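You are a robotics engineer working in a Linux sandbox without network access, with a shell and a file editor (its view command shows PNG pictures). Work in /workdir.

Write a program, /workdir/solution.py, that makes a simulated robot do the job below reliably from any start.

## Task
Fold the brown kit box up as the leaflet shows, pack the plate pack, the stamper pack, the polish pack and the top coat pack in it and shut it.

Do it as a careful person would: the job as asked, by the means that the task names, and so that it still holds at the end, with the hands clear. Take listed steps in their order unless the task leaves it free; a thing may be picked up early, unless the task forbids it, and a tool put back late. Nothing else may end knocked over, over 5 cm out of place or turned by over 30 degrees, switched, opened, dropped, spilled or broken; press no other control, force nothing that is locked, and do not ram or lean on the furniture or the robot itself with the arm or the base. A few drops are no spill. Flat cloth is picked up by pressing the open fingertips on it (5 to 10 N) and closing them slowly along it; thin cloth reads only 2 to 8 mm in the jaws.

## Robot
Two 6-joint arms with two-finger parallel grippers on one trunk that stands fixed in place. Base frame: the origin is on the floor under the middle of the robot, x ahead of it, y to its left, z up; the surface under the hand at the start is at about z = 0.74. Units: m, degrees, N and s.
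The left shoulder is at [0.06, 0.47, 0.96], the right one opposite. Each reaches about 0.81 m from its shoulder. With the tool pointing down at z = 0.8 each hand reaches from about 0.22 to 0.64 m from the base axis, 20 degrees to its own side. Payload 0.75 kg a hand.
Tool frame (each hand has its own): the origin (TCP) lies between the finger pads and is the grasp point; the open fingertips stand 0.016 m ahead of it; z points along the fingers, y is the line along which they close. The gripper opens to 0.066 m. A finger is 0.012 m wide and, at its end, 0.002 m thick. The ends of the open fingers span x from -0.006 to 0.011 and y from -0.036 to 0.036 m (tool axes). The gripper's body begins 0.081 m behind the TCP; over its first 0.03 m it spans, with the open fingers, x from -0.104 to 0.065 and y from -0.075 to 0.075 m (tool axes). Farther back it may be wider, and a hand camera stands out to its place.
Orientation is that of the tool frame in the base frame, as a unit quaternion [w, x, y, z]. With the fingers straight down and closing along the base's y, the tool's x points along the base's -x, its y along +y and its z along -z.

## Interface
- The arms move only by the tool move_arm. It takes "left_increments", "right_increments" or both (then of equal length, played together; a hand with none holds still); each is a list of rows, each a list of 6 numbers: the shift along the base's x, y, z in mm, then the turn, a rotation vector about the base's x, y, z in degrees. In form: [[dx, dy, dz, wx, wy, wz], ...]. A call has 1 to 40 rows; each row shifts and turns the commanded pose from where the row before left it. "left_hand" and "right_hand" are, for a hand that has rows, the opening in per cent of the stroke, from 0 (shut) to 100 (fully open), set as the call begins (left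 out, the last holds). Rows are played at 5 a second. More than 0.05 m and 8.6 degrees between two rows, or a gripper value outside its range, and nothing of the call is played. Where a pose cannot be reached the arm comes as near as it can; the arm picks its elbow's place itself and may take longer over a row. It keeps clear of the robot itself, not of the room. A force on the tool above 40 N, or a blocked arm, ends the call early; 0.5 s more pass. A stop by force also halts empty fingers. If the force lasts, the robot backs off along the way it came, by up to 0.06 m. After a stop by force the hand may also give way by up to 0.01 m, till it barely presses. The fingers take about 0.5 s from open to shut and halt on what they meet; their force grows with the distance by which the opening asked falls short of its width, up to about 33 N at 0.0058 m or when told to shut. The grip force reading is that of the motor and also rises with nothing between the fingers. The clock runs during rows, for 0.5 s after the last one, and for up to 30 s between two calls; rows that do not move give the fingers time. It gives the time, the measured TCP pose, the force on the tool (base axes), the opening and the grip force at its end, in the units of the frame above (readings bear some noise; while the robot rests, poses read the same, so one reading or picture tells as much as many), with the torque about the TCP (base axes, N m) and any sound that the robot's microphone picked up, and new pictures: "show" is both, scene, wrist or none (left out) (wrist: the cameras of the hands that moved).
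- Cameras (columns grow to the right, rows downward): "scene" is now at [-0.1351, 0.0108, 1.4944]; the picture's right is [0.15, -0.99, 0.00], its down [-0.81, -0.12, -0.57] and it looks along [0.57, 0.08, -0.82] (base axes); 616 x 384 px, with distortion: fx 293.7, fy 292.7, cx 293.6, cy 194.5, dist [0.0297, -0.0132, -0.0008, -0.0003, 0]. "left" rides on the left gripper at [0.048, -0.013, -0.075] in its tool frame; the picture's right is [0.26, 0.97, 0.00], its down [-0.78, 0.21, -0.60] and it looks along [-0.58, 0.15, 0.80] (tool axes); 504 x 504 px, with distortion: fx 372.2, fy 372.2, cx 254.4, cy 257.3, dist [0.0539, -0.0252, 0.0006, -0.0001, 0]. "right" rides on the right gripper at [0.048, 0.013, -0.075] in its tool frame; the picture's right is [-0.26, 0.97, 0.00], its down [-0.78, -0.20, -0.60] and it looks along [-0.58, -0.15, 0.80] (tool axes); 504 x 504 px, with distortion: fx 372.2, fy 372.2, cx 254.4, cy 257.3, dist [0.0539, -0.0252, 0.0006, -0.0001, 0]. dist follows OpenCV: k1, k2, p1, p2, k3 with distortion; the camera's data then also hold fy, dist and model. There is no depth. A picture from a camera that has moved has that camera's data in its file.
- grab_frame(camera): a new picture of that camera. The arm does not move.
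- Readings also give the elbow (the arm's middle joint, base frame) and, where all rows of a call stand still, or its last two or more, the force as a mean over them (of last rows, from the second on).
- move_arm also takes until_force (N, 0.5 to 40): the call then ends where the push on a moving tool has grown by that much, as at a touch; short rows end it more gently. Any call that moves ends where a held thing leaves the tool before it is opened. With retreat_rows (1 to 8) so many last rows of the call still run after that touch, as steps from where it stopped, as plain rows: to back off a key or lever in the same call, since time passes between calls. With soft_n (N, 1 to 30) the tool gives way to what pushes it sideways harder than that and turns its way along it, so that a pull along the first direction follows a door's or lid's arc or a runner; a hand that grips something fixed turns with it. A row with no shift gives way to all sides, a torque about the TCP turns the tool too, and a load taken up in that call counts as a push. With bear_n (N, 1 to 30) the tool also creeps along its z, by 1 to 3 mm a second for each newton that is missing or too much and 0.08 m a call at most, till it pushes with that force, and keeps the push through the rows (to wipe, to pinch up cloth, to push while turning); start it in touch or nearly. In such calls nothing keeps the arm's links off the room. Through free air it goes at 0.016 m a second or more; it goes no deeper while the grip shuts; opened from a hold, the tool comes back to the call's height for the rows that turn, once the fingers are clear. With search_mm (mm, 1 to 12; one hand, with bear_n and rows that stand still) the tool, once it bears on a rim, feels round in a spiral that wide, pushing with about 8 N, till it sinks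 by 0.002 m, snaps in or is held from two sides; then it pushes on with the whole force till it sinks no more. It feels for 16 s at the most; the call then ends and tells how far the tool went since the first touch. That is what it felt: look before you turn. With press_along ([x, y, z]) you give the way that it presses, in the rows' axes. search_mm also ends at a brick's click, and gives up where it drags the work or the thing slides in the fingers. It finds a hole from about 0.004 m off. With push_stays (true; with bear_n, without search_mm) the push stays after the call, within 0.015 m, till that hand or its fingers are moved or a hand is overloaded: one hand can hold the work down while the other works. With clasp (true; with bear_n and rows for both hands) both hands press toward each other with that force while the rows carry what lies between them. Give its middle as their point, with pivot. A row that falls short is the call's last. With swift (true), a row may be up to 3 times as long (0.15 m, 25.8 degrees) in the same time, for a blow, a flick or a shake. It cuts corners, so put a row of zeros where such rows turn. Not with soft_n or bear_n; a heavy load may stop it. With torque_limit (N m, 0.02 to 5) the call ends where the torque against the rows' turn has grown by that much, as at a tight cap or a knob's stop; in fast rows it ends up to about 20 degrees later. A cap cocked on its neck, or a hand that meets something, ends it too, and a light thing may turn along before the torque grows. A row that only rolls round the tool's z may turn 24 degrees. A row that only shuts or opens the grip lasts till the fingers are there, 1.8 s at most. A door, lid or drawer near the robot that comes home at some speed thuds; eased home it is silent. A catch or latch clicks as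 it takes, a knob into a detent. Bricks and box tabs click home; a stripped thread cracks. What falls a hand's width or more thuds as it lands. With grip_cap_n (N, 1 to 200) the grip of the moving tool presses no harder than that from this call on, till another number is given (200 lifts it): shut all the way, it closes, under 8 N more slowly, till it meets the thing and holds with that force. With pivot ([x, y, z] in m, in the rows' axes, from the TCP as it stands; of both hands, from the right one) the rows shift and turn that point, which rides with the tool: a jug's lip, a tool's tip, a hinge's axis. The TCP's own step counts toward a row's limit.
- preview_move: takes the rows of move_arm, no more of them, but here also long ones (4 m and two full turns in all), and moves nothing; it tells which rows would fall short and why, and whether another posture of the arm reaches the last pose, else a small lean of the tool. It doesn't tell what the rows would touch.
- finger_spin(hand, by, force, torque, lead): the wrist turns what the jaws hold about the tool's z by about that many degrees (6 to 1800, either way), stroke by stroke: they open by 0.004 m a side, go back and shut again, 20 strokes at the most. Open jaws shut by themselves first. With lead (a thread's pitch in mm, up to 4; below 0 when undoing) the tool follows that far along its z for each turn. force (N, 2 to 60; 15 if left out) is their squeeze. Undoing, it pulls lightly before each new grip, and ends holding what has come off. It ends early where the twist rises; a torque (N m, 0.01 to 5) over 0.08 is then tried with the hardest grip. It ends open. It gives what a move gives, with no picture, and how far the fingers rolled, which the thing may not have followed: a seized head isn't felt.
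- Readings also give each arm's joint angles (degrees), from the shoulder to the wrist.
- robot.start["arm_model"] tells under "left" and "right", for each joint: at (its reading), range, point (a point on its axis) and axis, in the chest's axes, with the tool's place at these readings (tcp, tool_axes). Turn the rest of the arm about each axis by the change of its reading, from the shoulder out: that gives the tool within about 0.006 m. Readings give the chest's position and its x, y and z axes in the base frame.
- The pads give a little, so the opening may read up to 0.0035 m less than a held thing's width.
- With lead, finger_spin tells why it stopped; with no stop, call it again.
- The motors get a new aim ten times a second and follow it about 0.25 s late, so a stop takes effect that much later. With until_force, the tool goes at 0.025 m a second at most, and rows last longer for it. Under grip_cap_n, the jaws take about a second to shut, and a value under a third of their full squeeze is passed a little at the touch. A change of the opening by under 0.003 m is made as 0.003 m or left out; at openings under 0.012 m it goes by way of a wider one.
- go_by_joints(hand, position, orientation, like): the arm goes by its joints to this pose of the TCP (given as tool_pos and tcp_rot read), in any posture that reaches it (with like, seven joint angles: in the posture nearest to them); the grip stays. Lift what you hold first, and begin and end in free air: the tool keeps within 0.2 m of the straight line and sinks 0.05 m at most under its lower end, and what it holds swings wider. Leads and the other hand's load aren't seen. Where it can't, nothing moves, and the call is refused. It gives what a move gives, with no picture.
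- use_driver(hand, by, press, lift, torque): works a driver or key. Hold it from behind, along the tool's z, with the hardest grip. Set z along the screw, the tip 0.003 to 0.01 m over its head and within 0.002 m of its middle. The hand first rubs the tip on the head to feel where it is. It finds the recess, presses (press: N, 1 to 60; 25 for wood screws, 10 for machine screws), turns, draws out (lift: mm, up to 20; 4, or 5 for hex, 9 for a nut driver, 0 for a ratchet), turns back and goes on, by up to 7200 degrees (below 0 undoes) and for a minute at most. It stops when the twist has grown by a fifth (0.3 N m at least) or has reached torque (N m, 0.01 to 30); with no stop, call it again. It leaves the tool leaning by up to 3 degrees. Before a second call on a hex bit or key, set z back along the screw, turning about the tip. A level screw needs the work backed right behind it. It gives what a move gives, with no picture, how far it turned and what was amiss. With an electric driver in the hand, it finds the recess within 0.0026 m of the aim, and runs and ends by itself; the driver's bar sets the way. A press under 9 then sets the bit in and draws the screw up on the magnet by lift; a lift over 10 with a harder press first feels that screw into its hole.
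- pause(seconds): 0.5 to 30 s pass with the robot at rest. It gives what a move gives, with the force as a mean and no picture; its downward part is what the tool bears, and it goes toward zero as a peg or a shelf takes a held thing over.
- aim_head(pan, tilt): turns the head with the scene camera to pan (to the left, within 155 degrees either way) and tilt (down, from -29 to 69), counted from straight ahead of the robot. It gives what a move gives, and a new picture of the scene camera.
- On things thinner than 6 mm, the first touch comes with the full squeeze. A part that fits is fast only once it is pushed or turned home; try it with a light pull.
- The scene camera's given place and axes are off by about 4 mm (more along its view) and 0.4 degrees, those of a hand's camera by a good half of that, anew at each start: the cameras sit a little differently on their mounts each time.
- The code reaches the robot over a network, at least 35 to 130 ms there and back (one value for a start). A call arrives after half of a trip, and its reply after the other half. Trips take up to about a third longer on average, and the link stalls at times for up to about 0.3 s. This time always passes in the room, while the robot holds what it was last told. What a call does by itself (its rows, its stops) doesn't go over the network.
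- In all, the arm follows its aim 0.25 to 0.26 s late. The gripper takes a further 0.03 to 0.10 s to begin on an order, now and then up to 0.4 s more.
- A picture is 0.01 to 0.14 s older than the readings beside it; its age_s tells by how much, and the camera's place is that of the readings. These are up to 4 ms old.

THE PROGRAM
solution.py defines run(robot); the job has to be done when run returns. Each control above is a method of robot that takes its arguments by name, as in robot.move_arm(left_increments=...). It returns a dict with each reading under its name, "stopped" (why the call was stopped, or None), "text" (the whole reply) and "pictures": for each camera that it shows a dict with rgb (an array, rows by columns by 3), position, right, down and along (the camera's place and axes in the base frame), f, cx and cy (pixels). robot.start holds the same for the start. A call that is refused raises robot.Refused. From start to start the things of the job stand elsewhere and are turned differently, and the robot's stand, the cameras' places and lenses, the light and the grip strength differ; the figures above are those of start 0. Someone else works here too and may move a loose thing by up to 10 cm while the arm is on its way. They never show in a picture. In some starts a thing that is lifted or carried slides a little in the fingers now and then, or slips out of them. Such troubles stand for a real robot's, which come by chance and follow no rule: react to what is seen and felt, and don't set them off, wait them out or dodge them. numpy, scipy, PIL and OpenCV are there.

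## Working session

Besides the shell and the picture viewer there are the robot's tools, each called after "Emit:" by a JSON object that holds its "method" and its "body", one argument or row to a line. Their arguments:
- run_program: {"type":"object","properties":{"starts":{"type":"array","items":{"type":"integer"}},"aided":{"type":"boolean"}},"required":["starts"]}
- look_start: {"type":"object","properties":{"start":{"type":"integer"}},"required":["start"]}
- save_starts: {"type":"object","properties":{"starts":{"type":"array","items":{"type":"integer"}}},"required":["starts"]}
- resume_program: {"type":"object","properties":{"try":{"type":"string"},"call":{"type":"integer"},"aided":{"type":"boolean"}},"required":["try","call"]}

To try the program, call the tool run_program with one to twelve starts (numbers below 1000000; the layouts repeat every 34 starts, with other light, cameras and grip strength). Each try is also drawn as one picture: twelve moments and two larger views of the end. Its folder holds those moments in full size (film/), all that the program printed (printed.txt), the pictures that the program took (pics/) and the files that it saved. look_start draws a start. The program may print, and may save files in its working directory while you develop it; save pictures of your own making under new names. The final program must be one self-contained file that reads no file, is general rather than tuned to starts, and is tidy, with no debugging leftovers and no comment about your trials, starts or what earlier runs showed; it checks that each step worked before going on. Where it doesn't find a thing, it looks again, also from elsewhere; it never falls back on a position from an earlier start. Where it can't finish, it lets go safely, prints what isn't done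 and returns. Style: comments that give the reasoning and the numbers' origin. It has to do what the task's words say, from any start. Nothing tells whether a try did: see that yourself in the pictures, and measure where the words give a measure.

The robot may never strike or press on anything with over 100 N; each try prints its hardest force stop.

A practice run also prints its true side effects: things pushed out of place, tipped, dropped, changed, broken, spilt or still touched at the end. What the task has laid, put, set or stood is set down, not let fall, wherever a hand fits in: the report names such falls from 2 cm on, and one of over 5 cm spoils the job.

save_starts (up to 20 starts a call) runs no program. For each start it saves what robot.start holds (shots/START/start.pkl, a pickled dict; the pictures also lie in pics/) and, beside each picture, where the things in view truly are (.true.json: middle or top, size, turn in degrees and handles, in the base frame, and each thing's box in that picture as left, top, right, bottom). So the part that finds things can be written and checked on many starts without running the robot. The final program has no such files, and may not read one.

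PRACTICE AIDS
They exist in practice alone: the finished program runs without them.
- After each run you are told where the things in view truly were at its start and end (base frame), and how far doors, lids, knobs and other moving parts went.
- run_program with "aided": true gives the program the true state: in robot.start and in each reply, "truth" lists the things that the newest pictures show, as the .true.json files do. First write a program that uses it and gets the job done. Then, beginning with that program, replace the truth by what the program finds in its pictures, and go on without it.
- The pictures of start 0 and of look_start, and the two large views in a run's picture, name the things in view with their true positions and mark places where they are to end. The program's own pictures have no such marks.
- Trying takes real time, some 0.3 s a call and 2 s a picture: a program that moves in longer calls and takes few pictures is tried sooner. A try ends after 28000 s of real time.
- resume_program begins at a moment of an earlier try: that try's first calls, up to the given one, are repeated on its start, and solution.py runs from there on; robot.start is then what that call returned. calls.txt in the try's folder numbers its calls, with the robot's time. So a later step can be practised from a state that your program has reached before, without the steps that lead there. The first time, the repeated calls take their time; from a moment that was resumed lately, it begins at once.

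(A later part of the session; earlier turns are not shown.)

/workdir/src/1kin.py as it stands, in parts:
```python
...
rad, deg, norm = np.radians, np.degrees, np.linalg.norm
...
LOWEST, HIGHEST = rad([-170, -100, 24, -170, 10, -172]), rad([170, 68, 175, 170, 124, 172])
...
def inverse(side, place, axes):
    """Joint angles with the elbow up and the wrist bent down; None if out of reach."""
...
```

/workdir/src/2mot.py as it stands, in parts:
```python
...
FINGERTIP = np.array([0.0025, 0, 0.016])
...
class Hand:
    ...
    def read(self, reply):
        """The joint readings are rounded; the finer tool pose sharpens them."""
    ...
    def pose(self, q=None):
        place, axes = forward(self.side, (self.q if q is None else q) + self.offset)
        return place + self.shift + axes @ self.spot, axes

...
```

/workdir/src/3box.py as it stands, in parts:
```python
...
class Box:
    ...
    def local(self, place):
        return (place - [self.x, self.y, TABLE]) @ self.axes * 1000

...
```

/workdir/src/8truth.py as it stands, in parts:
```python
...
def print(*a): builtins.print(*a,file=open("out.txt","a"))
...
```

```bash
cd /workdir && for d in runs/067_*; do echo == $d; awk '/SAVE front_ears/{f=1} f{print; n++} n>=14||/SAVE front_wall/{exit}' $d/out.txt | cut -c1-150; done
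```

```text
== runs/067_start0
299 446s SAVE front_ears 
326 pried front=0/20 top=0/12 inner=0/11 | 416 -98 0 / 406 -99 2
    332 stopped in row 2 (right hand): the held thing left the tool; the commanded pose is now the measured one
337 pinched front=0/14 top=0/15 inner=0/24 | 416 -98 0 / 406 -100 1
341 held front=0/14 top=0/54 inner=0/20
350 measured front front=79/77 top=42/29 inner=0/12 ns=82/79 | 416 -96 1 / 405 -100 1
    361 stopped in row 3 (right hand): the held thing left the tool; the commanded pose is now the measured one
377 to 160 f-2.0 front=79/87 top=42/98 inner=0/-4 fs=82/91 ffe=90/129 ns=82/92 nfe=90/146 | 416 -96 1 / 406 -100 1
    378 stopped in row 3 (right hand): the force on the tool passed its limit at 40 N (the readings are from after the stop); the commanded pose is no
STUCK the arm fell short (stopped in row 3 (right hand): the force on the tool passed its limit at 40 N (the readings are from after the stop); the co
381 stuck front=79/85 top=42/90 inner=0/6 fs=82/89 ffe=90/104 ns=82/89 nfe=90/133 | 416 -96 1 / 407 -99 1
415 measured front front=86/83 top=42/56 fs=82/86 ffe=90? ns=82/84 nfe=90/89 | 424 -99 2 / 413 -103 2
439 to 160 f-1.8 front=86/89 top=42/100 inner=0/63 fs=82/90 ns=82/90 | 424 -99 2 / 413 -101 2
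444 wiped 5.8 top=42/77 inner=0/104
== runs/067_start11
337 488s SAVE front_ears 
366 pried front=0/22 top=0/11 inner=0/10 | 433 97 -2 / 420 89 -3
374 pinched front=0/15 top=0/15 inner=0/22 | 433 97 -2 / 419 89 -3
378 held front=0/18 top=0/52 inner=0/18
387 measured front front=83/79 top=42/27 inner=0/10 | 438 96 -2 / 419 89 -2
409 to 160 f-1.4 front=83/90 top=42/102 inner=0/58 fs=82/90 ns=82/90 nfe=90
414 wiped 10.3 front=83/90 top=42/73 inner=0/106
420 wiped 5.7 top=42/76
426 wiped 5.7 
432 wiped 5.1 top=42/88 inner=0/93
    433 heard: click, click
438 615s SAVE front_wall front=90 top=90/87 inner=90/92 fs=90 ns=90
== runs/067_start14
323 461s SAVE front_ears 
363 pried front=0/21 top=0/12 inner=0/11 | 426 98 -3 / 419 94 -2
371 pinched front=0/13 top=0/15 inner=0/22 | 426 98 -3 / 419 94 -2 t1
375 held front=0/22 top=0/45 inner=0/20 | 426 98 -3 / 419 93 -2
384 measured front front=74/73 top=42/23 inner=0/10 back=0/2 fs=82/71 ns=82/77 | 429 96 -2 / 418 94 -2 t2
    396 stopped in row 2 (left hand): the held thing left the tool; the commanded pose is now the measured one
    403 stopped in row 3 (left hand): the held thing left the tool; the commanded pose is now the measured one
418 to 160 f0.6 front=74/85 top=42/14 inner=0/7 back=0 | 429 96 -2 / 419 91 -2
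423 wiped 1.3 top=42/-1 inner=0/4 | 429 96 -2 / 420 91 -2
429 wiped 1.0 front=74/88 top=42/2
435 wiped 1.0 
441 wiped 1.0 top=42/-6 inner=0 nfe=90/89 | 429 96 -2 / 421 91 -2
447 wiped 1.0 top=42/-8 inner=0/2
453 wiped 1.0 top=42/1 inner=0/7 | 429 96 -2 / 421 91 -1
== runs/067_start2
331 501s SAVE front_ears 
370 pried front=0/18 top=0/12 inner=0/12 | 430 99 -2 / 418 95 -2
    376 stopped in row 2 (left hand): the held thing left the tool; the commanded pose is now the measured one
381 pinched front=0/12 top=0/14 inner=0/24
385 held front=0/16 top=0/51 inner=0/21 | 430 99 -2 / 419 95 -2
394 measured front front=83/78 top=42/26 inner=0/11 ns=82/72 | 431 97 -2 / 418 95 -2
413 to 160 f-2.0 front=83/91 top=42/24 inner=0/113 fs=82/88 ffe=90/93 ns=82/92 nfe=90/96
418 wiped 5.5 top=42/66 ffe=90 ns=82/89 nfe=90
424 wiped 5.5 top=42/65 inner=0/115
430 wiped 5.5 
436 wiped 5.3 top=42/68 inner=0/112 | 431 97 -2 / 418 95 -1
442 wiped 5.5 
448 wiped 5.5 top=42/66 inner=0/114
454 wiped 5.5 
== runs/067_start20
327 495s SAVE front_ears 
352 pried front=0/18 top=0/12 inner=0/12 | 417 -95 0 / 412 -91 1
360 pinched front=0/16 inner=0/22 | 417 -95 0 / 411 -91 0
364 held front=0/17 top=0/51 inner=0/20 | 417 -95 0 / 412 -91 1
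    370 stopped in row 1 (left hand): the force on the tool passed its limit at 40 N (the readings are from after the stop); the commanded pose is now
STUCK the arm fell short (stopped in row 1 (left hand): the force on the tool passed its limit at 40 N (the readings are from after the stop); the com
373 stuck front=0/29 top=42/27 inner=0/10 fs=82/81 ns=82 | 417 -95 0 / 411 -92 0
    394 fit right 0 0.0 strain 0.0
397 pried front=0/21 top=0/26 | 417 -92 0 / 409 -90 0
405 pinched front=0/10 top=0/28 inner=0/15 | 417 -92 0 / 409 -89 0
409 held front=0/15 top=0/56 inner=0/18
418 measured front front=75/73 top=42/30 inner=0/10 nfe=90/86 | 415 -90 -1 / 407 -89 -1
    424 stopped in row 3 (right hand): the held thing left the tool; the commanded pose is now the measured one
    430 stopped in row 2 (right hand): the held thing left the tool; the commanded pose is now the measured one
== runs/067_start24
312 465s SAVE front_ears 
341 pried front=0/24 top=0/12 inner=0/11 | 423 90 -3 / 411 91 -3
349 pinched front=0/18 top=0/14 inner=0/21
353 held front=0/24 top=0/46 inner=0/18
362 measured front front=85/83 top=42/24 inner=0/10 ns=82/72 | 420 91 -3 / 410 91 -2
383 to 160 f-2.0 front=85/91 top=42/20 inner=0/102 ffe=90/95 ns=82/92 nfe=90/102
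    384 stopped in row 4 (left hand): the force on the tool passed its limit at 40 N (the readings are from after the stop); the commanded pose is now
STUCK the arm fell short (stopped in row 4 (left hand): the force on the tool passed its limit at 40 N (the readings are from after the stop); the com
387 stuck front=85/88 top=42/56 inner=0/81 ffe=90 ns=82/87 nfe=90 | 420 91 -3 / 409 91 -2
414 measured front front=83/81 top=42/40 inner=0/53 ns=82/84 | 423 98 -2 / 413 97 -2
436 to 160 f-1.0 front=83/89 top=42/67 inner=0/97 fs=82/88 ns=82/88 | 423 98 -2 / 413 96 -2
441 wiped 5.5 front=83/90 top=42/72 inner=0/108 | 423 98 -2 / 413 95 -2
447 wiped 5.7 top=42/69 inner=0/111 | 423 98 -2 / 413 96 -2
453 wiped 5.7  | 423 98 -2 / 413 95 -2
== runs/067_start31
325 484s SAVE front_ears 
352 pried front=0/26 top=0/11 inner=0/10 | 422 95 -1 / 415 96 -1
    358 stopped in row 2 (left hand): the held thing left the tool; the commanded pose is now the measured one
363 pinched front=0/15 top=0/14 inner=0/23 | 422 95 -1 / 415 97 -1
367 held front=0/20 top=0/48 inner=0/20
    373 stopped in row 1 (right hand): the force on the tool passed its limit at 40 N (the readings are from after the stop); the commanded pose is no
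STUCK the arm fell short (stopped in row 1 (right hand): the force on the tool passed its limit at 40 N (the readings are from after the stop); the co
376 stuck front=0/30 top=42/25 inner=0/11 ns=82/78 | 422 95 -1 / 415 98 -1
    398 fit left 0 0.0 strain 0.0
401 pried front=0/25 top=0/25 | 422 93 -1 / 414 97 -1
409 pinched front=0/12 inner=0/16
413 held front=0/17 top=0/56 | 422 93 -1 / 414 96 -1
422 measured front front=82/80 top=42/30 inner=0/11 | 421 92 -1 / 413 95 0
441 to 160 f-1.8 front=82/90 top=42/100 inner=0/62 fs=82/90 ffe=90? ns=82/90 nfe=90? | 421 92 -1 / 413 95 -1
== runs/067_start7
325 483s SAVE front_ears 
354 pried front=0/20 top=0/11 inner=0/10 | 424 96 -1 / 418 90 -1
    360 stopped in row 2 (left hand): the held thing left the tool; the commanded pose is now the measured one
365 pinched front=0/14 top=0/14 inner=0/24 | 424 96 -1 / 417 90 -1
369 held front=0/22 top=0/44 inner=0/22 | 424 96 -1 / 418 90 -1
    375 stopped in row 1 (right hand): the force on the tool passed its limit at 40 N (the readings are from after the stop); the commanded pose is no
STUCK the arm fell short (stopped in row 1 (right hand): the force on the tool passed its limit at 40 N (the readings are from after the stop); the co
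378 stuck front=0/30 top=42/23 inner=0/11 fs=82/77 ns=82/76 | 424 96 -1 / 417 90 -1
    405 fit left 0 0.0 strain 0.0
408 pried front=0/26 top=0/22 | 423 97 -1 / 414 94 -1
416 pinched front=0/12 top=0/25 inner=0/16 | 423 97 -1 / 413 93 0
420 held front=0/17 top=0/54 inner=0/18 | 423 97 -1 / 414 93 -1
429 measured front front=80/79 top=42/29 inner=0/11 | 421 96 -0 / 413 92 0
452 to 160 f-2.0 front=80/89 top=42/100 inner=0/63 fs=82/90 ns=82/90 nfe=90? | 421 96 -0 / 412 92 0
```

```bash
cd /workdir && for d in runs/067_*; do echo == $d; awk '/SAVE straighten/{f=1} f{print; n++} /SAVE front_ears/{exit}' $d/out.txt | grep -v found | cut -c1-110; done; diff <(grep -A42 "def ears" old/src064/6fold.py) <(grep -A42 "def ears" src/6fold.py)
```

```text
== runs/067_start0
147 191s SAVE straighten  | 371 -99 -0 / 363 -103 0
183 measured far side fs=88/86 ffe=0/-6 fbe=0/-6 | 378 -93 -0 / 363 -103 0
188 260s SAVE far_side fs=82/86? | 378 -93 -0 / 361 -98 0
    landed left 4.4
248 measured near side fs=82 ns=104/85 | 447 -103 2 / 434 -114 3
253 353s SAVE near_side ns=82/85? | 447 -103 2 / 434 -113 2
280 ear fs=82/84 ffe=90 | 420 -97 2 / 406 -99 0
    288 stopped in row 10 (right hand): the held thing left the tool; the commanded pose is now the measured o
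297 ear nfe=90/86 | 420 -97 2 / 404 -101 1
299 446s SAVE front_ears 
== runs/067_start11
177 226s SAVE straighten  | 394 98 -0 / 380 93 0
218 measured far side fs=89/85 ns=0/-2 | 398 94 -0 / 378 90 0
223 299s SAVE far_side fs=82/85? | 398 94 -0 / 377 87 0
280 measured near side fs=82/80 ns=86 | 486 93 -2 / 464 95 -3
285 388s SAVE near_side ns=82/85?
320 ear fs=82 ffe=90/91 | 434 97 -1 / 415 90 0
    326 stopped in row 5 (left hand): the held thing left the tool; the commanded pose is now the measured one
335 ear ns=82/83 nfe=90/87 | 434 97 -1 / 418 91 -3
337 488s SAVE front_ears 
== runs/067_start14
171 208s SAVE straighten  | 386 99 -0 / 380 97 0
206 measured far side fs=88/85 ns=0/-4 | 390 95 -1 / 379 95 0
211 275s SAVE far_side fs=82/85? ns=0/-2? | 390 95 -1 / 377 91 0
265 measured near side fs=82/84 ns=109/83 | 478 96 -4 / 468 101 -5
270 359s SAVE near_side ns=82/83? | 478 96 -4 / 467 101 -5
306 ear fs=82/86 ffe=90 | 430 97 -4 / 421 94 -3
    313 stopped in row 12 (left hand): the held thing left the tool; the commanded pose is now the measured on
321 ear nfe=90/88
323 461s SAVE front_ears 
== runs/067_start2
178 235s SAVE straighten  | 389 99 -1 / 379 101 -1
214 measured far side fs=85/86 ffe=0/-6 fbe=0/-6 ns=0/-5 | 390 96 -1 / 377 99 -1
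219 304s SAVE far_side fs=82/86? ns=0/-2? | 390 96 -1 / 375 95 -1
272 measured near side ns=94/85 | 478 95 -4 / 463 97 -5
277 394s SAVE near_side ns=82/85? | 478 95 -4 / 463 97 -4
314 ear fs=82/83 ffe=90/91 | 433 97 -3 / 420 95 -3
    320 stopped in row 5 (left hand): the held thing left the tool; the commanded pose is now the measured one
329 ear nfe=90/88 | 433 97 -3 / 419 94 -3
331 501s SAVE front_ears 
== runs/067_start20
186 245s SAVE straighten  | 373 -101 1 / 368 -100 1
222 measured far side fs=90/84 | 380 -97 2 / 368 -98 1
227 315s SAVE far_side fs=82/84? | 380 -97 2 / 367 -94 1
279 measured near side fs=82/79 ns=86/85 | 440 -96 3 / 432 -96 4
284 402s SAVE near_side ns=82/85?
314 ear fs=82/84 ffe=90 | 421 -98 2 / 413 -93 0
325 ear nfe=90/84 | 421 -98 2 / 412 -93 0
327 495s SAVE front_ears 
== runs/067_start24
179 232s SAVE straighten  | 370 100 -0 / 363 100 0
211 measured far side fs=89/86 ffe=0/-4 fbe=0/-4 | 372 100 -1 / 363 102 0
216 295s SAVE far_side fs=82/86? | 372 100 -1 / 362 99 0
265 measured near side ns=115/84 | 444 97 -2 / 433 97 -2
270 375s SAVE near_side ns=82/84? | 444 97 -2 / 433 98 -2
298 ear ffe=90 | 421 95 -2 / 408 92 0
310 ear nfe=90/88 | 421 95 -2 / 411 92 -3
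312 465s SAVE front_ears 
== runs/067_start31
178 233s SAVE straighten  | 375 97 -0 / 367 101 0
213 measured far side fs=84/86 ffe=0/-5 fbe=0/-5 | 373 93 0 / 365 98 1
218 301s SAVE far_side fs=82/86? | 373 93 0 / 364 94 1
271 measured near side ns=95/84 | 444 101 -3 / 436 105 -2
276 387s SAVE near_side ns=82/84? | 444 101 -3 / 435 105 -2
309 ear ffe=90/91 | 423 99 -2 / 415 101 -1
    315 stopped in row 12 (left hand): the held thing left the tool; the commanded pose is now the measured on
323 ear nfe=90/87 | 423 99 -2 / 415 100 -1
325 484s SAVE front_ears 
== runs/067_start7
150 192s SAVE straighten  | 373 98 0 / 364 96 0
185 measured far side fs=10/9 | 373 95 0 / 363 94 0
213 measured far side fs=89/85 | 376 93 -0 / 363 93 0
218 300s SAVE far_side fs=82/85? | 376 93 -0 / 361 90 0
270 measured near side fs=82/80 ns=84 | 440 104 -4 / 433 104 -5
275 385s SAVE near_side ns=82/84? | 440 104 -4 / 432 103 -5
311 ear fs=82 ffe=90 | 422 99 -3 / 414 93 -1
323 ear nfe=90/85 | 422 99 -3 / 414 92 -1
325 483s SAVE front_ears 
13,17c13,14
<         self.look_from_end(hand, skip=names)
<         for name, across in names.items():
<             self.moving = [name, PANELS[name][0]]  #D
<             start = 0
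<             self.approach(hand, at(across, start), 0.03, height=85)
---
>         def swing_round(across):
>             self.approach(hand, at(across, 0), 0.03, height=85)
19c16
<             rig.move({hand: [at(across, angle) for angle in np.linspace(start, most, 12)]}, speed=0.05, free=False)
---
>             rig.move({hand: [at(across, angle) for angle in np.linspace(0, most, 12)]}, speed=0.05, free=False)
21d17
<             peek(self, 'held')  #D
23c19,20
<             rig.play({hand: [hand.goal]}, free=False, opening={hand: 0.03})
---
>             came_along = self.pinch(hand)
>             self.release(hand, 0.03)
25,26c22,28
<             place, axes = at(across, 90)
<             rig.move({hand: [(place + 0.06 * Z + axes[:, 0] * 0.015, axes)]}, opening={hand: STROKE}, rest=2)
---
>             return came_along
> 
>         self.look_from_end(hand, skip=names)
>         for name, across in names.items():
>             self.moving = [name, PANELS[name][0]]  #D
>             if box.angle[name] < 45 and not swing_round(across):
>                 raise Stuck('the %s slipped out of the fingers' % name)
28c30
<             self.measure_ear(name, hand)
---
>             peek(self, 'ear')  #D
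38c40
<         """Crease the wall top while the front wall still lies on the table.
---
>         """Crease the wall top while the front wall still lies on the table, then lift the wall a little.
40,43c42,43
<         The upright wall has no stop behind it, and would give before this crease does.
<         Pushed along the table at the raised edge, the card buckles at the wall top instead.
<         """
<         F, rig = self.F, self.rig
---
>         The upright wall has no stop behind it, and would give before this crease does. Of the
>         two creases 5 mm apart, a push along the table makes the lower one take the bend.
```

```bash
cd /workdir && for d in runs/064_*; do echo == $d; awk '/SAVE straighten/{f=1} f{print; n++} /SAVE front_ears/{exit}' $d/out.txt | grep -v found | cut -c1-110; done
```

```text
== runs/064_start0
141 188s SAVE straighten  | 371 -99 -0 / 362 -103 0
176 held fs=0/147 ffe=0/-21 fbe=0/-21 | 372 -97 -1 / 362 -102 0
182 measured far side fs=83/87 ffe=0/-7 fbe=0/-7 | 374 -96 -1 / 362 -102 0
187 256s SAVE far_side  | 374 -96 -1 / 360 -98 0
232 held ns=0/141 nfe=0/-8 nbe=0/-8 | 440 -92 3 / 429 -101 3
238 measured near side ns=100/84 nfe=0 nbe=0 | 442 -92 2 / 429 -101 3
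243 337s SAVE near_side ns=82/84?
264 held fs=82/80 ffe=0/154 | 416 -97 2 / 404 -100 1
270 ear ffe 90/92 dip 0.13 fs=82/83 ffe=90/92
276 held ns=82/79 nfe=0/152
    277 stopped in row 7 (right hand): the held thing left the tool; the commanded pose is now the measured on
286 ear nfe 84/90 dip 0.13 ns=82/84 nfe=90 | 416 -97 2 / 403 -100 1
288 422s SAVE front_ears 
== runs/064_start11
174 230s SAVE straighten 
206 held fs=0/7 | 393 95 0 / 378 89 0
212 measured far side fs=6/7 | 395 94 1 / 378 88 0
241 held fs=6/145 ffe=0/-14 fbe=0/-14 | 394 91 1 / 377 87 0
247 measured far side fs=88/86 ffe=0 fbe=0 | 397 92 0 / 377 87 0
252 346s SAVE far_side fs=82/86? | 397 92 0 / 376 85 0
301 held fs=82/79 ns=0/141 nfe=0/-6 nbe=0/-6 | 482 88 -4 / 461 88 -4
307 measured near side ns=83 nfe=0/-1 nbe=0/-1 | 482 86 -3 / 461 88 -4
312 432s SAVE near_side 
343 held ffe=0/152 | 437 98 -4 / 420 91 -4
349 ear ffe 89/91 dip 0.10 fs=82 ffe=90/91 | 437 98 -4 / 420 90 -4
356 held ns=82/78 nfe=0/155
362 ear nfe 92/92 dip 0.23 ns=82/83 nfe=90/92
364 528s SAVE front_ears 
== runs/064_start16
174 222s SAVE straighten 
200 held fs=0/145 ffe=0/-14 fbe=0/-14 | 374 97 -1 / 360 99 -1
206 measured far side fs=90/86 ffe=0 fbe=0 | 379 94 -2 / 360 99 -1
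211 284s SAVE far_side fs=82/86? | 379 94 -2 / 358 95 -1
265 held fs=82/80 ns=0/145 nfe=0/-17 nbe=0/-17 | 446 106 -3 / 433 109 -2
271 measured near side ns=82/86 nfe=0/-5 nbe=0/-5 | 445 111 -2 / 433 109 -2
276 374s SAVE near_side  | 445 111 -2 / 432 110 -2
301 held ffe=0/155 | 424 102 -1 / 409 102 0
307 ear ffe 90/92 dip 0.13 fs=82/85 ffe=90/92 | 424 102 -1 / 409 101 0
313 held ns=82/80 nfe=0/150 | 424 102 -1 / 410 101 0
319 ear nfe 89/88 dip 0.20 ns=82/86 nfe=90/88 | 424 102 -1 / 410 101 -1
321 460s SAVE front_ears 
== runs/064_start2
199 263s SAVE straighten 
229 held fs=0/145 ffe=0/-14 fbe=0/-14 ns=0/-4 | 389 96 -1 / 379 97 -1
235 measured far side fs=89/86 ffe=0 fbe=0 | 392 93 -1 / 379 97 -1
240 332s SAVE far_side fs=82/86? ns=0/-2? | 392 93 -1 / 376 93 -1
291 held ns=0/140 nfe=0/-6 nbe=0/-6 | 476 96 -6 / 465 102 -4
297 measured near side ns=116/83 nfe=0/-1 nbe=0/-1 | 479 98 -4 / 465 102 -4
302 424s SAVE near_side ns=82/83?
331 held fs=82/80 ffe=0/153 | 430 97 -2 / 416 96 -1
337 ear ffe 89/91 dip 0.09 fs=82/84 ffe=90/91 | 430 97 -2 / 416 95 -1
343 held ns=82/77 nfe=0/146 | 430 97 -2 / 416 94 -1
349 ear nfe 89/87 dip 0.07 ns=82/83 nfe=90/87
351 519s SAVE front_ears 
== runs/064_start7
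136 179s SAVE straighten  | 374 104 -2 / 366 102 -2
162 held fs=0/146 ffe=0/-17 fbe=0/-17 | 372 102 -2 / 365 100 -2
168 measured far side fs=89/86 ffe=0/-4 fbe=0/-4 | 376 100 -2 / 365 100 -2
173 242s SAVE far_side fs=82/86? | 376 100 -2 / 364 96 -2
216 held ns=0/143 nfe=0/-10 nbe=0/-10 | 441 96 -6 / 433 97 -4
222 measured near side ns=109/84 nfe=0 nbe=0 | 440 99 -4 / 432 97 -4
227 321s SAVE near_side ns=82/84?
258 held fs=82/80 ffe=0/151 | 423 98 -4 / 416 92 -3
264 ear ffe 92/90 dip 0.29 fs=82 ffe=90 | 423 98 -4 / 416 92 -2
270 held ns=82 nfe=0/154 | 423 98 -4 / 417 92 -3
276 ear nfe 92/91 dip 0.21 ns=82/85 nfe=90/91 | 423 98 -4 / 417 91 -3
278 414s SAVE front_ears 
```

```bash
cd /workdir && cat sh.py; ls runs/067_start7/pics | tr '\n' ' ' | cut -c1-1500; echo; sed -n '360,378p' runs/067_start7/trace.txt | cut -c1-260; grep -E "^(36[5-9]|37[0-8]) " runs/067_start7/calls.txt | cut -c1-200
```

```text
# python3 sh.py run cam i0 i1 [x0 y0 x1 y1] : sheet of pictures (indices among that camera's pictures)
import sys,glob,cv2,numpy as np,os
d=glob.glob('runs/'+sys.argv[1]+'*')[0]; fs=sorted(glob.glob(d+'/pics/*_'+sys.argv[2]+'.png')); fs.sort(key=lambda f:int(os.path.basename(f).split('_')[0]))
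sel=[fs[int(i)] for i in sys.argv[3].split(',')] if ',' in sys.argv[3] else fs[slice(*[int(v) if v else None for v in sys.argv[3].split(':')])]
c=list(map(int,sys.argv[4:8])) or ([130,40,490,280] if sys.argv[2]=='scene' else [0,0,504,504]); ims=[]
for f in sel:
    im=cv2.imread(f)[c[1]:c[3],c[0]:c[2]]; im=cv2.resize(im,(400,int(400*im.shape[0]/im.shape[1])),interpolation=cv2.INTER_CUBIC); cv2.putText(im,os.path.basename(f)[:3],(3,14),0,.5,(0,255,255)); ims.append(im)
if len(ims)>9: ims=[cv2.resize(i,None,fx=.6,fy=.6,interpolation=cv2.INTER_AREA) for i in ims]
cols=min(5 if len(ims)>9 else 3,len(ims)); ims+=[ims[0]*0]*(-len(ims)%cols); cv2.imwrite('v/a.png',np.vstack([np.hstack(ims[i:i+cols]) for i in range(0,len(ims),cols)]))
000_left.json 000_left.png 000_right.json 000_right.png 000_scene.json 000_scene.png 002_scene.json 002_scene.png 004_scene.json 004_scene.png 005_left.json 005_left.png 007_scene.json 007_scene.png 008_left.json 008_left.png 010_scene.json 010_scene.png 011_left.json 011_left.png 015_scene.json 015_scene.png 016_right.json 016_right.png 018_scene.json 018_scene.png 019_right.json 019_right.png 021_scene.json 021_scene.png 022_right.json 022_right.png 025_scene.json 025_scene.png 026_scene.json 026_scene.png 028_scene.json 028_scene.png 029_scene.json 029_scene.png 030_scene.json 030_scene.png 031_scene.json 031_scene.png 034_right.json 034_right.png 039_right.json 039_right.png 053_scene.json 053_scene.png 064_scene.json 064_scene.png 065_scene.json 065_scene.png 066_scene.json 066_scene.png 067_scene.json 067_scene.png 073_right.json 073_right.png 076_right.json 076_right.png 086_scene.json 086_scene.png 099_scene.json 099_scene.png 1008_scene.json 1008_scene.png 1009_scene.json 1009_scene.png 100_scene.json 100_scene.png 1010_scene.json 1010_scene.png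 1011_scene.json 1011_scene.png 1012_scene.json 1012_scene.png 1013_scene.json 1013_scene.png 1014_scene.json 1014_scene.png 1015_scene.json 1015_scene.png 1016_scene.json 1016_scene.png 1017_scene.json 1017_scene.png 1018_scene.json 1018_scene.png 1019_scene.json 1019_scene.png 101_scene.json 101_scene.png 1024_scene.json 1024_scene.png 102_scene.json 102_scene.png 1034_right.json 1034_right.png 1046_scene.json 1046_scene.png

447 646.2 l [428.1 174.  783. ] g[-6.7 -2.  -1.5] p[ 0.   1.1 -0. ] f[-0.3  0.2 -0.1] F[-2.4, 1.1, 5.6] gap37.6 0.4 r [421.5  23.6 745. ] g[-1.7  2.  -3.3] p[  0.    0.  -25.4] f[ 0.5 -3.4 -2.1] F[1.6, 2.6, 28.8] gap65.3 0.0
448 647.1 l [428.  176.3 778.2] g[-6.5 -2.6 -1.6] p[ 0.   1.1 -0. ] f[-0.7  1.1 -0.2] F[-6.3, 4.8, 3.5] gap34.8 0.3 r [421.4  23.6 745. ] g[-1.6  2.  -3.3] p[  0.    0.  -25.4] f[ 0.6 -3.4 -2.1] F[1.7, 2.3, 28.5] gap65.3 0.0
449 648.1 l [427.9 177.5 773.9] g[-6.5 -1.4 -3. ] p[ 0.  1. -0.] f[-0.6  1.3 -0.1] F[-6.6, 5.3, 5.1] gap29.9 0.6 r [421.4  23.6 745. ] g[-1.6  2.  -3.3] p[  0.    0.  -25.4] f[ 0.6 -3.4 -2.1] F[0.6, 2.2, 28.8] gap65.3 0.0
450 649.1 l [427.2 179.9 769. ] g[-5.7 -0.6 -3.3] p[ 0.   1.2 -0. ] f[-1.4  1.9 -0.1] F[-4.8, 3.6, 5.4] gap22.4 1.1 r [421.4  23.6 745. ] g[-1.6  2.  -3.3] p[  0.    0.  -25.4] f[ 0.6 -3.4 -2.1] F[2.7, 3.8, 28.4] gap65.3 0.0
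451 650.1 l [426.5 183.2 765.6] g[-5.1 -0.1 -3.6] p[ 0.   1.6 -0. ] f[-0.1  1.2 -0. ] F[-2.9, 0.3, 4.7] gap14.7 0.7 r [421.4  23.6 745. ] g[-1.6  2.  -3.3] p[  0.    0.  -25.4] f[ 0.6 -3.4 -2.1] F[2.1, 4.4, 28.2] gap65.3 0.1
453 651.7 l [423.6 179.5 750. ] g[-2.2  2.9 -2. ] p[0. 0. 0.] f[ 0.1  0.3 -0. ] F[-5.2, 5.2, 4.2] gap22.0 1.1 r [421.4  23.6 745. ] g[-1.6  2.  -3.3] p[  0.    0.  -25.4] f[ 0.6 -3.4 -2.1] F[1.3, 3.4, 28.4] gap65.3 0.1
454 652.7 l [420.7 182.  748.9] g[ 0.8  6.1 -0.9] p[0. 0. 0.] f[-0.9  1.2 -0. ] F[8.7, -10.7, -5.5] gap22.4 2.2 r [421.4  23.6 745. ] g[-1.6  2.  -3.3] p[  0.    0.  -25.4] f[ 0.6 -3.4 -2.1] F[1.4, 3.9, 28.7] gap65.3 0.1
455 655.1 l [420.6 187.  749.8] g[ 0.9  1.1 -1.8] p[0. 0. 0.] f[-0.5  0.9 -0. ] F[-0.6, 0.2, 0.7] gap5.5 23.6 r [421.4  23.6 745. ] g[-1.6  2.  -3.2] p[  0.    0.  -25.4] f[ 0.5 -3.3 -2.1] F[1.6, 3.2, 29.2] gap65.3 0.0
456 656.8 l [420.5 187.  748.7] g[ 1.   1.1 -0.7] p[ -0.  -0. -22.] f[-0.9  1.5 -0. ] F[2.2, -3.6, 14.8] gap5.7 13.2 r [421.4  23.6 745. ] g[-1.6  2.  -3.2] p[  0.    0.  -25.4] f[ 0.5 -3.3 -2.1] F[2.2, 3.9, 28.8] gap65.1 0.0
458 657.9 l [420.3 186.9 748.9] g[ 1.2  1.2 -0.9] p[0. 0. 0.] f[-1.2  1.5 -0. ] F[2.2, -1.9, 0.5] gap5.7 13.0 r [421.4  23.5 745. ] g[-1.6  2.1 -3.2] p[  0.    0.  -25.4] f[ 0.5 -3.3 -2.1] F[1.6, 2.6, 30.2] gap65.3 0.0
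459 659.2 l [419.9 188.1 749.2] g[ 1.6 -0.  -1.2] p[0. 0. 0.] f[-0.6  0.7  0. ] F[1.8, -2.0, -3.3] gap11.7 0.1 r [421.4  23.5 745. ] g[-1.6  2.1 -3.2] p[  0.    0.  -25.4] f[ 0.5 -3.3 -2.1] F[2.1, 3.1, 29.2] gap65.3 0.1
460 660.4 l [419.1 188.4 754.8] g[ 2.4 -0.3  2.2] p[0. 0. 0.] f[-1.1  1.2  0. ] F[3.4, -4.2, -5.5] gap11.7 0.1 r [421.4  23.5 745. ] g[-1.6  2.1 -3.2] p[  0.    0.  -25.4] f[ 0.5 -3.3 -2.1] F[1.6, 3.1, 28.8] gap65.3 0.1
461 662.8 l [418.9 186.9 755.3] g[2.6 1.2 1.7] p[0. 0. 0.] f[-1.   1.1  0. ] F[2.7, -3.6, -1.3] gap5.7 15.0 r [421.3  23.5 745. ] g[-1.5  2.1 -3.2] p[  0.    0.  -25.4] f[ 0.5 -3.3 -2.1] F[1.2, 3.7, 29.0] gap65.3 0.1
462 664.6 l [418.8 186.9 754.8] g[2.7 1.2 2.2] p[ -0.  -0. -22.] f[-1.5  1.9  0. ] F[7.0, -7.1, 11.1] gap5.7 12.7 r [421.3  23.5 745. ] g[-1.5  2.1 -3.2] p[  0.    0.  -25.4] f[ 0.5 -3.3 -2.1] F[2.6, 4.4, 28.0] gap65.1 0.0
464 665.6 l [418.8 186.9 755.7] g[2.7 1.2 1.3] p[0. 0. 0.] f[-1.1  1.4  0. ] F[-3.7, 1.3, -0.1] gap5.7 12.9 r [421.4  23.5 745. ] g[-1.6  2.1 -3.2] p[  0.    0.  -25.4] f[ 0.5 -3.3 -2.1] F[2.2, 2.2, 30.0] gap65.3 0.0
465 667.0 l [419.1 187.8 756. ] g[2.4 0.4 1. ] p[0. 0. 0.] f[-0.7  0.8  0. ] F[0.0, 0.3, -4.6] gap11.9 0.0 r [421.3  23.5 745. ] g[-1.5  2.1 -3.2] p[  0.    0.  -25.4] f[ 0.5 -3.3 -2.1] F[1.2, 3.0, 29.6] gap65.3 0.2
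466 668.0 l [419.2 187.7 756.2] g[2.3 0.5 0.8] p[0. 0. 0.] f[-0.7  0.8  0. ] F[3.6, -3.1, -4.4] gap11.9 0.1 r [421.3  23.4 745. ] g[-1.6  2.1 -3.2] p[  0.    0.  -25.4] f[ 0.6 -3.3 -2. ] F[1.3, 4.1, 29.3] gap65.3 0.0
467 670.5 l [419.3 187.3 756.6] g[2.2 0.8 0.4] p[0. 0. 0.] f[-0.7  0.7  0. ] F[1.6, -2.7, 0.4] gap5.7 15.5 r [421.3  23.4 745. ] g[-1.6  2.1 -3.2] p[  0.    0.  -25.4] f[ 0.6 -3.3 -2. ] F[0.7, 3.1, 29.8] gap65.3 0.0
468 672.3 l [419.5 187.1 755.8] g[2.  1.  1.2] p[ -0.  -0. -22.] f[-1.6  1.7  0. ] F[5.4, -6.3, 12.1] gap5.7 13.2 r [421.3  23.5 744.9] g[-1.5  2.1 -3.1] p[  0.    0.  -25.4] f[ 0.5 -3.3 -2.1] F[2.5, 4.2, 28.3] gap65.1 0.0
365 527.5 s grab_frame
366 528.2 s move_arm
367 531.6 s move_arm
368 537.2 s pause
369 537.2 s grab_frame
370 538.4 s move_arm
371 539.2 s move_arm
372 543.0 s move_arm
373 545.0 s move_arm
374 547.4 s move_arm
375 548.2 s move_arm
376 549.0 s go_by_joints
377 549.8 s go_by_joints
378 549.8 s grab_frame
```

```bash
cd /workdir && cat > sh.py <<'E'
# python3 sh.py run cam calls [x0 y0 x1 y1] : sheet of pictures; calls = a:b (call numbers) or a,b,c
import sys,glob,cv2,numpy as np,os
d=glob.glob('runs/'+sys.argv[1]+'*')[0]; num=lambda f:int(os.path.basename(f).split('_')[0])
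fs=sorted(glob.glob(d+'/pics/*_'+sys.argv[2]+'.png'),key=num); a=sys.argv[3]
sel=[f for f in fs if (num(f) in map(int,a.split(',')) if ':' not in a else int(a.split(':')[0])<=num(f)<=int(a.split(':')[1]))]
c=list(map(int,sys.argv[4:8])) or ([130,40,490,280] if sys.argv[2]=='scene' else [0,0,504,504]); ims=[]
for f in sel:
    im=cv2.imread(f)[c[1]:c[3],c[0]:c[2]]; im=cv2.resize(im,(400,int(400*im.shape[0]/im.shape[1])),interpolation=cv2.INTER_CUBIC); cv2.putText(im,str(num(f)),(3,14),0,.5,(0,255,255)); ims.append(im)
if len(ims)>9: ims=[cv2.resize(i,None,fx=.6,fy=.6,interpolation=cv2.INTER_AREA) for i in ims]
cols=min(5 if len(ims)>9 else 3,len(ims)); ims+=[ims[0]*0]*(-len(ims)%cols); cv2.imwrite('v/a.png',np.vstack([np.hstack(ims[i:i+cols]) for i in range(0,len(ims),cols)]))
E
python3 sh.py 067_start7 scene 324:430 170 90 370 240; awk '$1>=360 && $1<=376' runs/067_start7/trace.txt | cut -c1-200
```

```text
360 522.3 l [424.3 256.2 761.8] g[2.3 3.1 1.4] p[0. 0. 0.] f[ 0.2  0.2 -0.2] F[0.2, 0.4, 0.0] gap6.6 1.5 r [419.   28.2 744.9] g[-0.2  1.2 -2.1] p[  0.   0. -24.] f[ 2.8 -3.3 -2.2] F[4.6, 4.3, 1.7] ga
361 523.1 l [423.9 256.4 761.8] g[2.7 2.9 1.4] p[0. 0. 0.] f[ 0.6  0.1 -0.1] F[0.5, -0.8, -5.2] gap6.6 2.0 r [419.1  28.5 745.2] g[-0.4  0.9 -2.4] p[  0.   0. -24.] f[ 2.8 -3.4 -2.2] F[4.4, 3.7, 1.3] 
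362 523.8 l [424.  256.3 761.9] g[2.6 3.  1.3] p[0. 0. 0.] f[ 0.7  0.1 -0.1] F[0.7, -1.0, -4.6] gap6.6 2.1 r [419.3  29.1 745.6] g[-0.5  0.2 -2.9] p[  0.   0. -24.] f[ 2.6 -3.9 -2.5] F[-1.7, -1.5, 0.8
363 524.8 l [423.8 256.2 762.4] g[2.8 3.1 0.8] p[0. 0. 0.] f[ 1.2  0.3 -0.3] F[0.9, -2.2, -1.5] gap6.6 2.3 r [419.3  28.3 744.7] g[-0.5  1.1 -1.9] p[  0.   0. -24.] f[ 2.3 -3.6 -2.3] F[0.5, 4.7, 30.9]
364 527.4 l [423.2 251.2 764.9] g[3.4 4.8 0.6] p[0. 0. 0.] f[ 0.8  0.7 -0.5] F[5.4, -2.8, -1.6] gap1.3 15.2 r [419.3  28.1 744.7] g[-0.5  1.2 -1.9] p[  0.   0. -24.] f[ 2.2 -3.5 -2.2] F[0.1, 6.2, 30.9
366 528.2 l [423.2 251.3 764.9] g[3.4 4.8 0.6] p[0. 0. 0.] f[ 0.8  0.7 -0.5] F[4.7, -3.8, -0.8] gap1.3 15.1 r [419.6  28.3 744.8] g[-0.8  1.1 -2. ] p[  0.1   3.5 -24. ] f[ 2.3 -1.4 -1. ] F[0.0, 0.2, 3
367 531.6 l [424.7 237.4 776.9] g[ 1.7  7.3 -5.2] p[-0.1 -4.   0. ] f[ 1.7 -2.1  0.1] F[-9.4, 13.2, 6.2] gap1.3 15.5 r [419.8  27.8 744.5] g[-1.1  1.6 -1.8] p[  0.1   3.5 -24. ] f[ 2.4 -1.6 -1.2] F[-1
368 537.2 l [425.1 237.  777. ] g[ 1.3  7.8 -5.2] p[-0.1 -4.   0. ] f[ 1.7 -2.1  0.1] F[-5.7, 11.4, 5.6] gap1.3 15.3 r [419.9  27.8 744.7] g[-1.2  1.6 -1.9] p[  0.1   3.5 -24. ] f[ 2.4 -1.7 -1.2] F[-1
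370 538.4 l [424.5 243.6 774. ] g[ 2.   8.4 -3.7] p[0. 0. 0.] f[ 0.5 -0.8  0.2] F[9.7, -8.4, -6.7] gap1.1 15.4 r [419.7  27.9 744.8] g[-0.9  1.5 -2. ] p[  0.1   3.5 -24. ] f[ 2.7 -1.7 -1.3] F[-1.0, -1
371 539.2 l [424.2 243.8 773.9] g[ 2.3  8.2 -3.5] p[0. 0. 0.] f[ 0.3 -0.4  0.1] F[9.5, -8.2, -6.2] gap1.3 15.6 r [419.4  27.8 744.7] g[-0.6  1.6 -2. ] p[  0.   0. -24.] f[ 2.7 -3.9 -2.6] F[-6.5, 0.0, 
372 543.0 l [423.7 203.1 812.2] g[2.  5.  0.5] p[0. 0. 0.] f[-0.7  1.3  0.5] F[-7.6, 7.2, -5.5] gap1.3 15.6 r [419.4  27.9 745.2] g[-0.6  1.5 -2.4] p[  0.   0. -24.] f[ 3.4 -3.3 -2.3] F[-7.5, -1.0, 30
373 545.0 l [423.5 233.7 796.4] g[ 2.9  9.  -2.1] p[0. 0. 0.] f[ 0.  -0.6  0.1] F[11.9, -11.6, -9.2] gap1.3 15.4 r [419.2  28.2 745. ] g[-0.5  1.2 -2.2] p[  0.   0. -24.] f[ 3.4 -3.3 -2.3] F[-5.5, 0.0
374 547.4 l [423.4 233.7 796.6] g[ 3.   9.  -2.3] p[0. 0. 0.] f[ 0.  -0.4  0.1] F[9.3, -10.1, -8.7] gap1.3 15.0 r [419.3  28.2 745. ] g[-0.5  1.2 -2.2] p[  0.   0. -24.] f[ 3.3 -3.2 -2.2] F[-5.5, 1.0,
375 548.2 l [425.3 235.3 798.4] g[ 1.1  7.4 -4.1] p[0. 0. 0.] f[-0.3 -0.5  0.1] F[0.8, 0.1, 0.9] gap66.0 0.0 r [419.6  28.1 744.9] g[-0.8  1.3 -2.1] p[  0.   0. -24.] f[ 3.6 -3.1 -2.2] F[4.8, 4.2, 1.0
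376 549.0 l [422.9 236.2 798.7] g[ 3.4  6.5 -4.4] p[0. 0. 0.] f[ 2.  -1.3  0.2] F[0.2, 0.4, -4.3] gap66.0 0.0 r [419.6  28.2 745. ] g[-0.8  1.2 -2.2] p[  0.   0. -24.] f[ 3.6 -3.1 -2.2] F[4.6, 3.6, 0.
```

View /workdir/v/a.png

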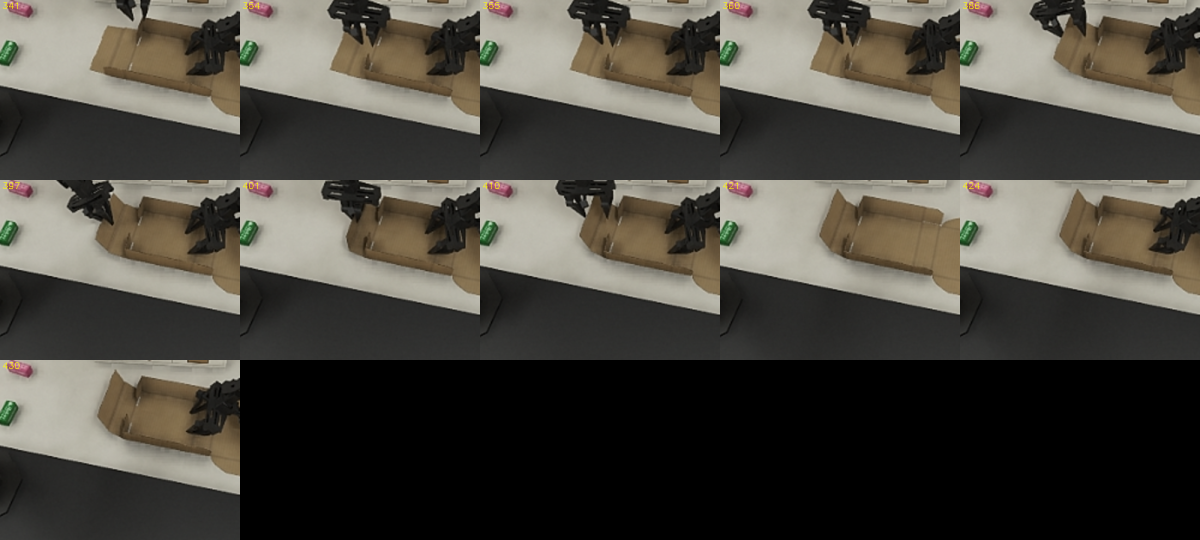

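```bash
cd /workdir && for s in 2 24 31 0 7 20; do d=runs/067_start$s; echo == $d; awk '/to 160/{f=1} f{print; n++} /SAVE front_wall/{exit}' $d/out.txt | grep -E "wiped|stuck|heard|to 160|measured" | cut -c1-90 | awk '{k=$2 $4; if (NF>3 || /heard|stuck/) print}' | head -22; done; awk '$1>=372 && $1<=375' runs/067_start7/trace.txt | sed 's/.* r \[/r [/'
```

```text
== runs/067_start2
413 to 160 f-2.0 front=83/91 top=42/24 inner=0/113 fs=82/88 ffe=90/93 ns=82/92 nfe=90/96
418 wiped 5.5 top=42/66 ffe=90 ns=82/89 nfe=90
424 wiped 5.5 top=42/65 inner=0/115
436 wiped 5.3 top=42/68 inner=0/112 | 431 97 -2 / 418 95 -1
448 wiped 5.5 top=42/66 inner=0/114
460 wiped 5.3 top=42/68 inner=0/112 | 431 97 -2 / 418 96 -1
465 stuck front=83/52 top=42/38 inner=0/69 ns=82/85
486 measured front front=84/82? | 433 99 -1 / 420 97 -1
    508 stopped in row 2 (left hand): the held thing left the tool; the commanded pose is 
512 to 160 f-1.9 top=42/56 inner=0/107 ns=82/88 | 433 99 -1 / 419 96 -1
517 wiped 5.5 top=42/63 inner=0/117 | 433 99 -1 / 419 95 -1
535 wiped 5.0 top=42/66 inner=0/114
541 wiped 5.5 top=42/68 inner=0/112
547 wiped 5.5 top=42/64 inner=0/116
559 wiped 5.0 top=42/67 inner=0/114
564 stuck front=84/52 top=42/37 inner=0/71 ns=82/85
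585 measured front front=83/81 inner=0/68 | 435 100 -1 / 421 98 -1
607 to 160 f-1.5 front=83/89? top=42/54 inner=0/109 ns=82/87 | 435 100 -1 / 421 97 -1
612 wiped 5.5 top=42/63 inner=0/117 | 435 100 -1 / 420 97 -1
630 wiped 5.0 top=42/67 inner=0/113
642 wiped 5.5 top=42/63 inner=0/117
654 wiped 5.3 top=42/67 inner=0/113 | 435 100 -1 / 419 97 -1
== runs/067_start24
383 to 160 f-2.0 front=85/91 top=42/20 inner=0/102 ffe=90/95 ns=82/92 nfe=90/102
    384 stopped in row 4 (left hand): the force on the tool passed its limit at 40 N (the 
STUCK the arm fell short (stopped in row 4 (left hand): the force on the tool passed its l
387 stuck front=85/88 top=42/56 inner=0/81 ffe=90 ns=82/87 nfe=90 | 420 91 -3 / 409 91 -2
414 measured front front=83/81 top=42/40 inner=0/53 ns=82/84 | 423 98 -2 / 413 97 -2
436 to 160 f-1.0 front=83/89 top=42/67 inner=0/97 fs=82/88 ns=82/88 | 423 98 -2 / 413 96 -
441 wiped 5.5 front=83/90 top=42/72 inner=0/108 | 423 98 -2 / 413 95 -2
447 wiped 5.7 top=42/69 inner=0/111 | 423 98 -2 / 413 96 -2
453 wiped 5.7  | 423 98 -2 / 413 95 -2
459 wiped 5.3 top=42/74 inner=0/107 | 423 98 -2 / 413 96 -2
465 wiped 5.5  | 423 98 -2 / 413 96 -1
471 wiped 5.7 top=42/69 inner=0/111
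483 wiped 5.3 top=42/73 inner=0/108
488 stuck front=83/52 top=42/40 inner=0/67 fs=82/86 ns=82/84 nfe=90/88
515 measured front front=83/80 top=42/37 inner=0/63 nfe=90/94? | 425 99 -2 / 414 97 -2
534 to 160 f-1.6 front=83/89? top=42/56 inner=0/107 ns=82/87 | 425 99 -2 / 414 96 -2
539 wiped 5.5 top=42/65 inner=0/115 fs=82/88 | 425 99 -2 / 414 96 -1
551 wiped 5.7 top=42/71 inner=0/109 | 425 99 -2 / 414 95 -1
563 wiped 5.5 top=42/73 inner=0/107
569 wiped 5.7 top=42/67 inner=0/113
575 wiped 5.5 top=42/71 inner=0/109
581 wiped 5.3 top=42/73 inner=0/108 | 425 99 -2 / 414 96 -1
== runs/067_start31
441 to 160 f-1.8 front=82/90 top=42/100 inner=0/62 fs=82/90 ffe=90? ns=82/90 nfe=90? | 421
446 wiped 5.6 top=42/88 inner=0/92 | 421 92 -1 / 413 95 0
470 wiped 5.6  | 421 92 -1 / 412 95 0
482 wiped 5.9 top=42/86 inner=0/94
493 stuck 
515 measured front front=92/90 | 421 94 -0 / 413 97 0
535 to 160 f-0.4  | 421 94 -0 / 413 96 0
552 wiped 5.6  | 421 94 -0 / 413 96 1
558 wiped 5.6  | 421 94 -0 / 412 96 1
582 wiped 5.6  | 421 94 -0 / 411 96 1
587 stuck  | 421 94 -0 / 411 97 1
== runs/067_start0
377 to 160 f-2.0 front=79/87 top=42/98 inner=0/-4 fs=82/91 ffe=90/129 ns=82/92 nfe=90/146 
    378 stopped in row 3 (right hand): the force on the tool passed its limit at 40 N (the
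STUCK the arm fell short (stopped in row 3 (right hand): the force on the tool passed its 
381 stuck front=79/85 top=42/90 inner=0/6 fs=82/89 ffe=90/104 ns=82/89 nfe=90/133 | 416 -9
415 measured front front=86/83 top=42/56 fs=82/86 ffe=90? ns=82/84 nfe=90/89 | 424 -99 2 /
439 to 160 f-1.8 front=86/89 top=42/100 inner=0/63 fs=82/90 ns=82/90 | 424 -99 2 / 413 -10
444 wiped 5.8 top=42/77 inner=0/104
450 wiped 5.8 top=42/83 inner=0/97 | 424 -99 2 / 412 -101 2
456 wiped 5.8 top=42/85 inner=0/96
    461 heard: click, click
462 wiped 5.4 top=42/88 inner=0/92
== runs/067_start7
452 to 160 f-2.0 front=80/89 top=42/100 inner=0/63 fs=82/90 ns=82/90 nfe=90? | 421 96 -0 /
457 wiped 5.5 top=42/82 inner=0/99
463 wiped 5.7 top=42/84 inner=0/96
469 wiped 5.7 top=42/86 inner=0/94
    474 heard: click, click
475 wiped 5.5 top=42/88 inner=0/92
== runs/067_start20
450 to 160 f-0.2 front=75/56 inner=0/9 nfe=90/84 | 415 -90 -1 / 411 -68 0
455 wiped 5.8 front=75 top=42/18 inner=0/5 nfe=90/87 | 415 -90 -1 / 410 -69 -1
461 wiped 6.8 front=75/73 top=42/25 inner=0/7 | 415 -90 -1 / 410 -70 -1
467 wiped 2.4 front=75/79 top=42/17 inner=0/5 | 415 -90 -1 / 409 -70 -1
473 wiped 5.1 front=75/77 | 415 -90 -1 / 409 -71 -1
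478 stuck front=75 top=42/21 inner=0/7 | 415 -90 -1 / 410 -71 -1
512 measured front front=85/82 top=42/26 | 424 -99 1 / 415 -96 1
534 to 160 f-1.4 front=85/90 top=42/101 inner=0/60 fs=82/90 ns=82/90 nfe=90 | 424 -99 1 / 
539 wiped 5.4 top=42/79 inner=0/101
545 wiped 5.8 top=42/83 inner=0/98 | 424 -99 1 / 414 -95 1
551 wiped 5.8 top=42/85 inner=0/96
    556 heard: click, click
557 wiped 5.4 top=42/88 inner=0/92
r [419.4  27.9 745.2] g[-0.6  1.5 -2.4] p[  0.   0. -24.] f[ 3.4 -3.3 -2.3] F[-7.5, -1.0, 30.9] gap65.8 0.1
r [419.2  28.2 745. ] g[-0.5  1.2 -2.2] p[  0.   0. -24.] f[ 3.4 -3.3 -2.3] F[-5.5, 0.0, 31.5] gap65.8 0.1
r [419.3  28.2 745. ] g[-0.5  1.2 -2.2] p[  0.   0. -24.] f[ 3.3 -3.2 -2.2] F[-5.5, 1.0, 32.1] gap65.8 0.1
r [419.6  28.1 744.9] g[-0.8  1.3 -2.1] p[  0.   0. -24.] f[ 3.6 -3.1 -2.2] F[4.8, 4.2, 1.0] gap66.0 0.0
```

```bash
cd /workdir && cat > t6.py <<'E'
exec(''.join(open('src/'+f).read() for f in ('1kin.py','2mot.py','3box.py','4see.py','5hand.py')))
np.set_printoptions(precision=0,suppress=True)
print(deg(LOWEST),deg(HIGHEST))
for x in (.42,.45):
  box=Box(x,.1,0,-1)
  for cam in (-1,1):
    for s in (0,20,28,34):
        p,a=box.pose((60*cam,-92,12),-Z*np.cos(rad(s))+cam*U*np.sin(rad(s)),cam*U)
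        q=inverse(1.,p-a@FINGERTIP,a); print(x,cam,s,None if q is None else deg(q), box.local(p+a@(np.array([-.104,0,-.081])-FINGERTIP)))
E
python3 t6.py; cat t5.py | head -40
```

```text
[-170. -100.   24. -170.   10. -172.] [170.  68. 175. 170. 124. 172.]
0.42 -1 0 [ 43.  31. 106.   0.  43.  43.] [ 46. -92. 109.]
0.42 -1 20 [36. 41. 90. 13. 66. 30.] [ 73. -92.  67.]
0.42 -1 28 [35. 45. 83. 16. 76. 27.] [ 80. -92.  48.]
0.42 -1 34 [33. 49. 78. 18. 83. 26.] [ 83. -92.  33.]
0.42 1 0 [  34.   44.   79.   -0.   56. -146.] [-46. -92. 109.]
0.42 1 20 [  39.   37.   97.  -24.   32. -122.] [-73. -92.  67.]
0.42 1 28 [  41.   36.  103.  -45.   26. -101.] [-80. -92.  48.]
0.42 1 34 [ 43.  36. 107. -65.  25. -80.] [-83. -92.  33.]
0.45 -1 0 [ 40.  34. 100.   0.  46.  40.] [ 46. -92. 109.]
0.45 -1 20 [34. 44. 83. 12. 70. 29.] [ 73. -92.  67.]
0.45 -1 28 [33. 49. 75. 15. 80. 27.] [ 80. -92.  48.]
0.45 -1 34 [32. 54. 68. 17. 88. 26.] [ 83. -92.  33.]
0.45 1 0 [  32.   49.   70.   -0.   61. -148.] [-46. -92. 109.]
0.45 1 20 [  37.   40.   91.  -21.   35. -127.] [-73. -92.  67.]
0.45 1 28 [  39.   39.   97.  -40.   27. -108.] [-80. -92.  48.]
0.45 1 34 [ 40.  39. 101. -59.  25. -88.] [-83. -92.  33.]
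from dry import *
for edge in (.19,.32):
  for mirror in (-1,):
    job=make(edge,mirror,.42,.05)
    try:
        for n in 'straighten far_side near_side front_ears front_wall back_ears back_wall near_wing far_wing flap'.split():
            tag(n); getattr(job,n)()
        tag('mid'); job.hold_floor((max(0.36, job.edge + 0.085), 0.0)); job.park(job.F,job.L)
        tag('sweep')
        job.spot_pack=lambda *a:None
        try: job.locate('plate')
        except Stuck as e: print(e) if 'sight' not in str(e) else 0
        tag('shut'); job.shut()
    except Stuck as e: print(TAG,e)
    report()
```

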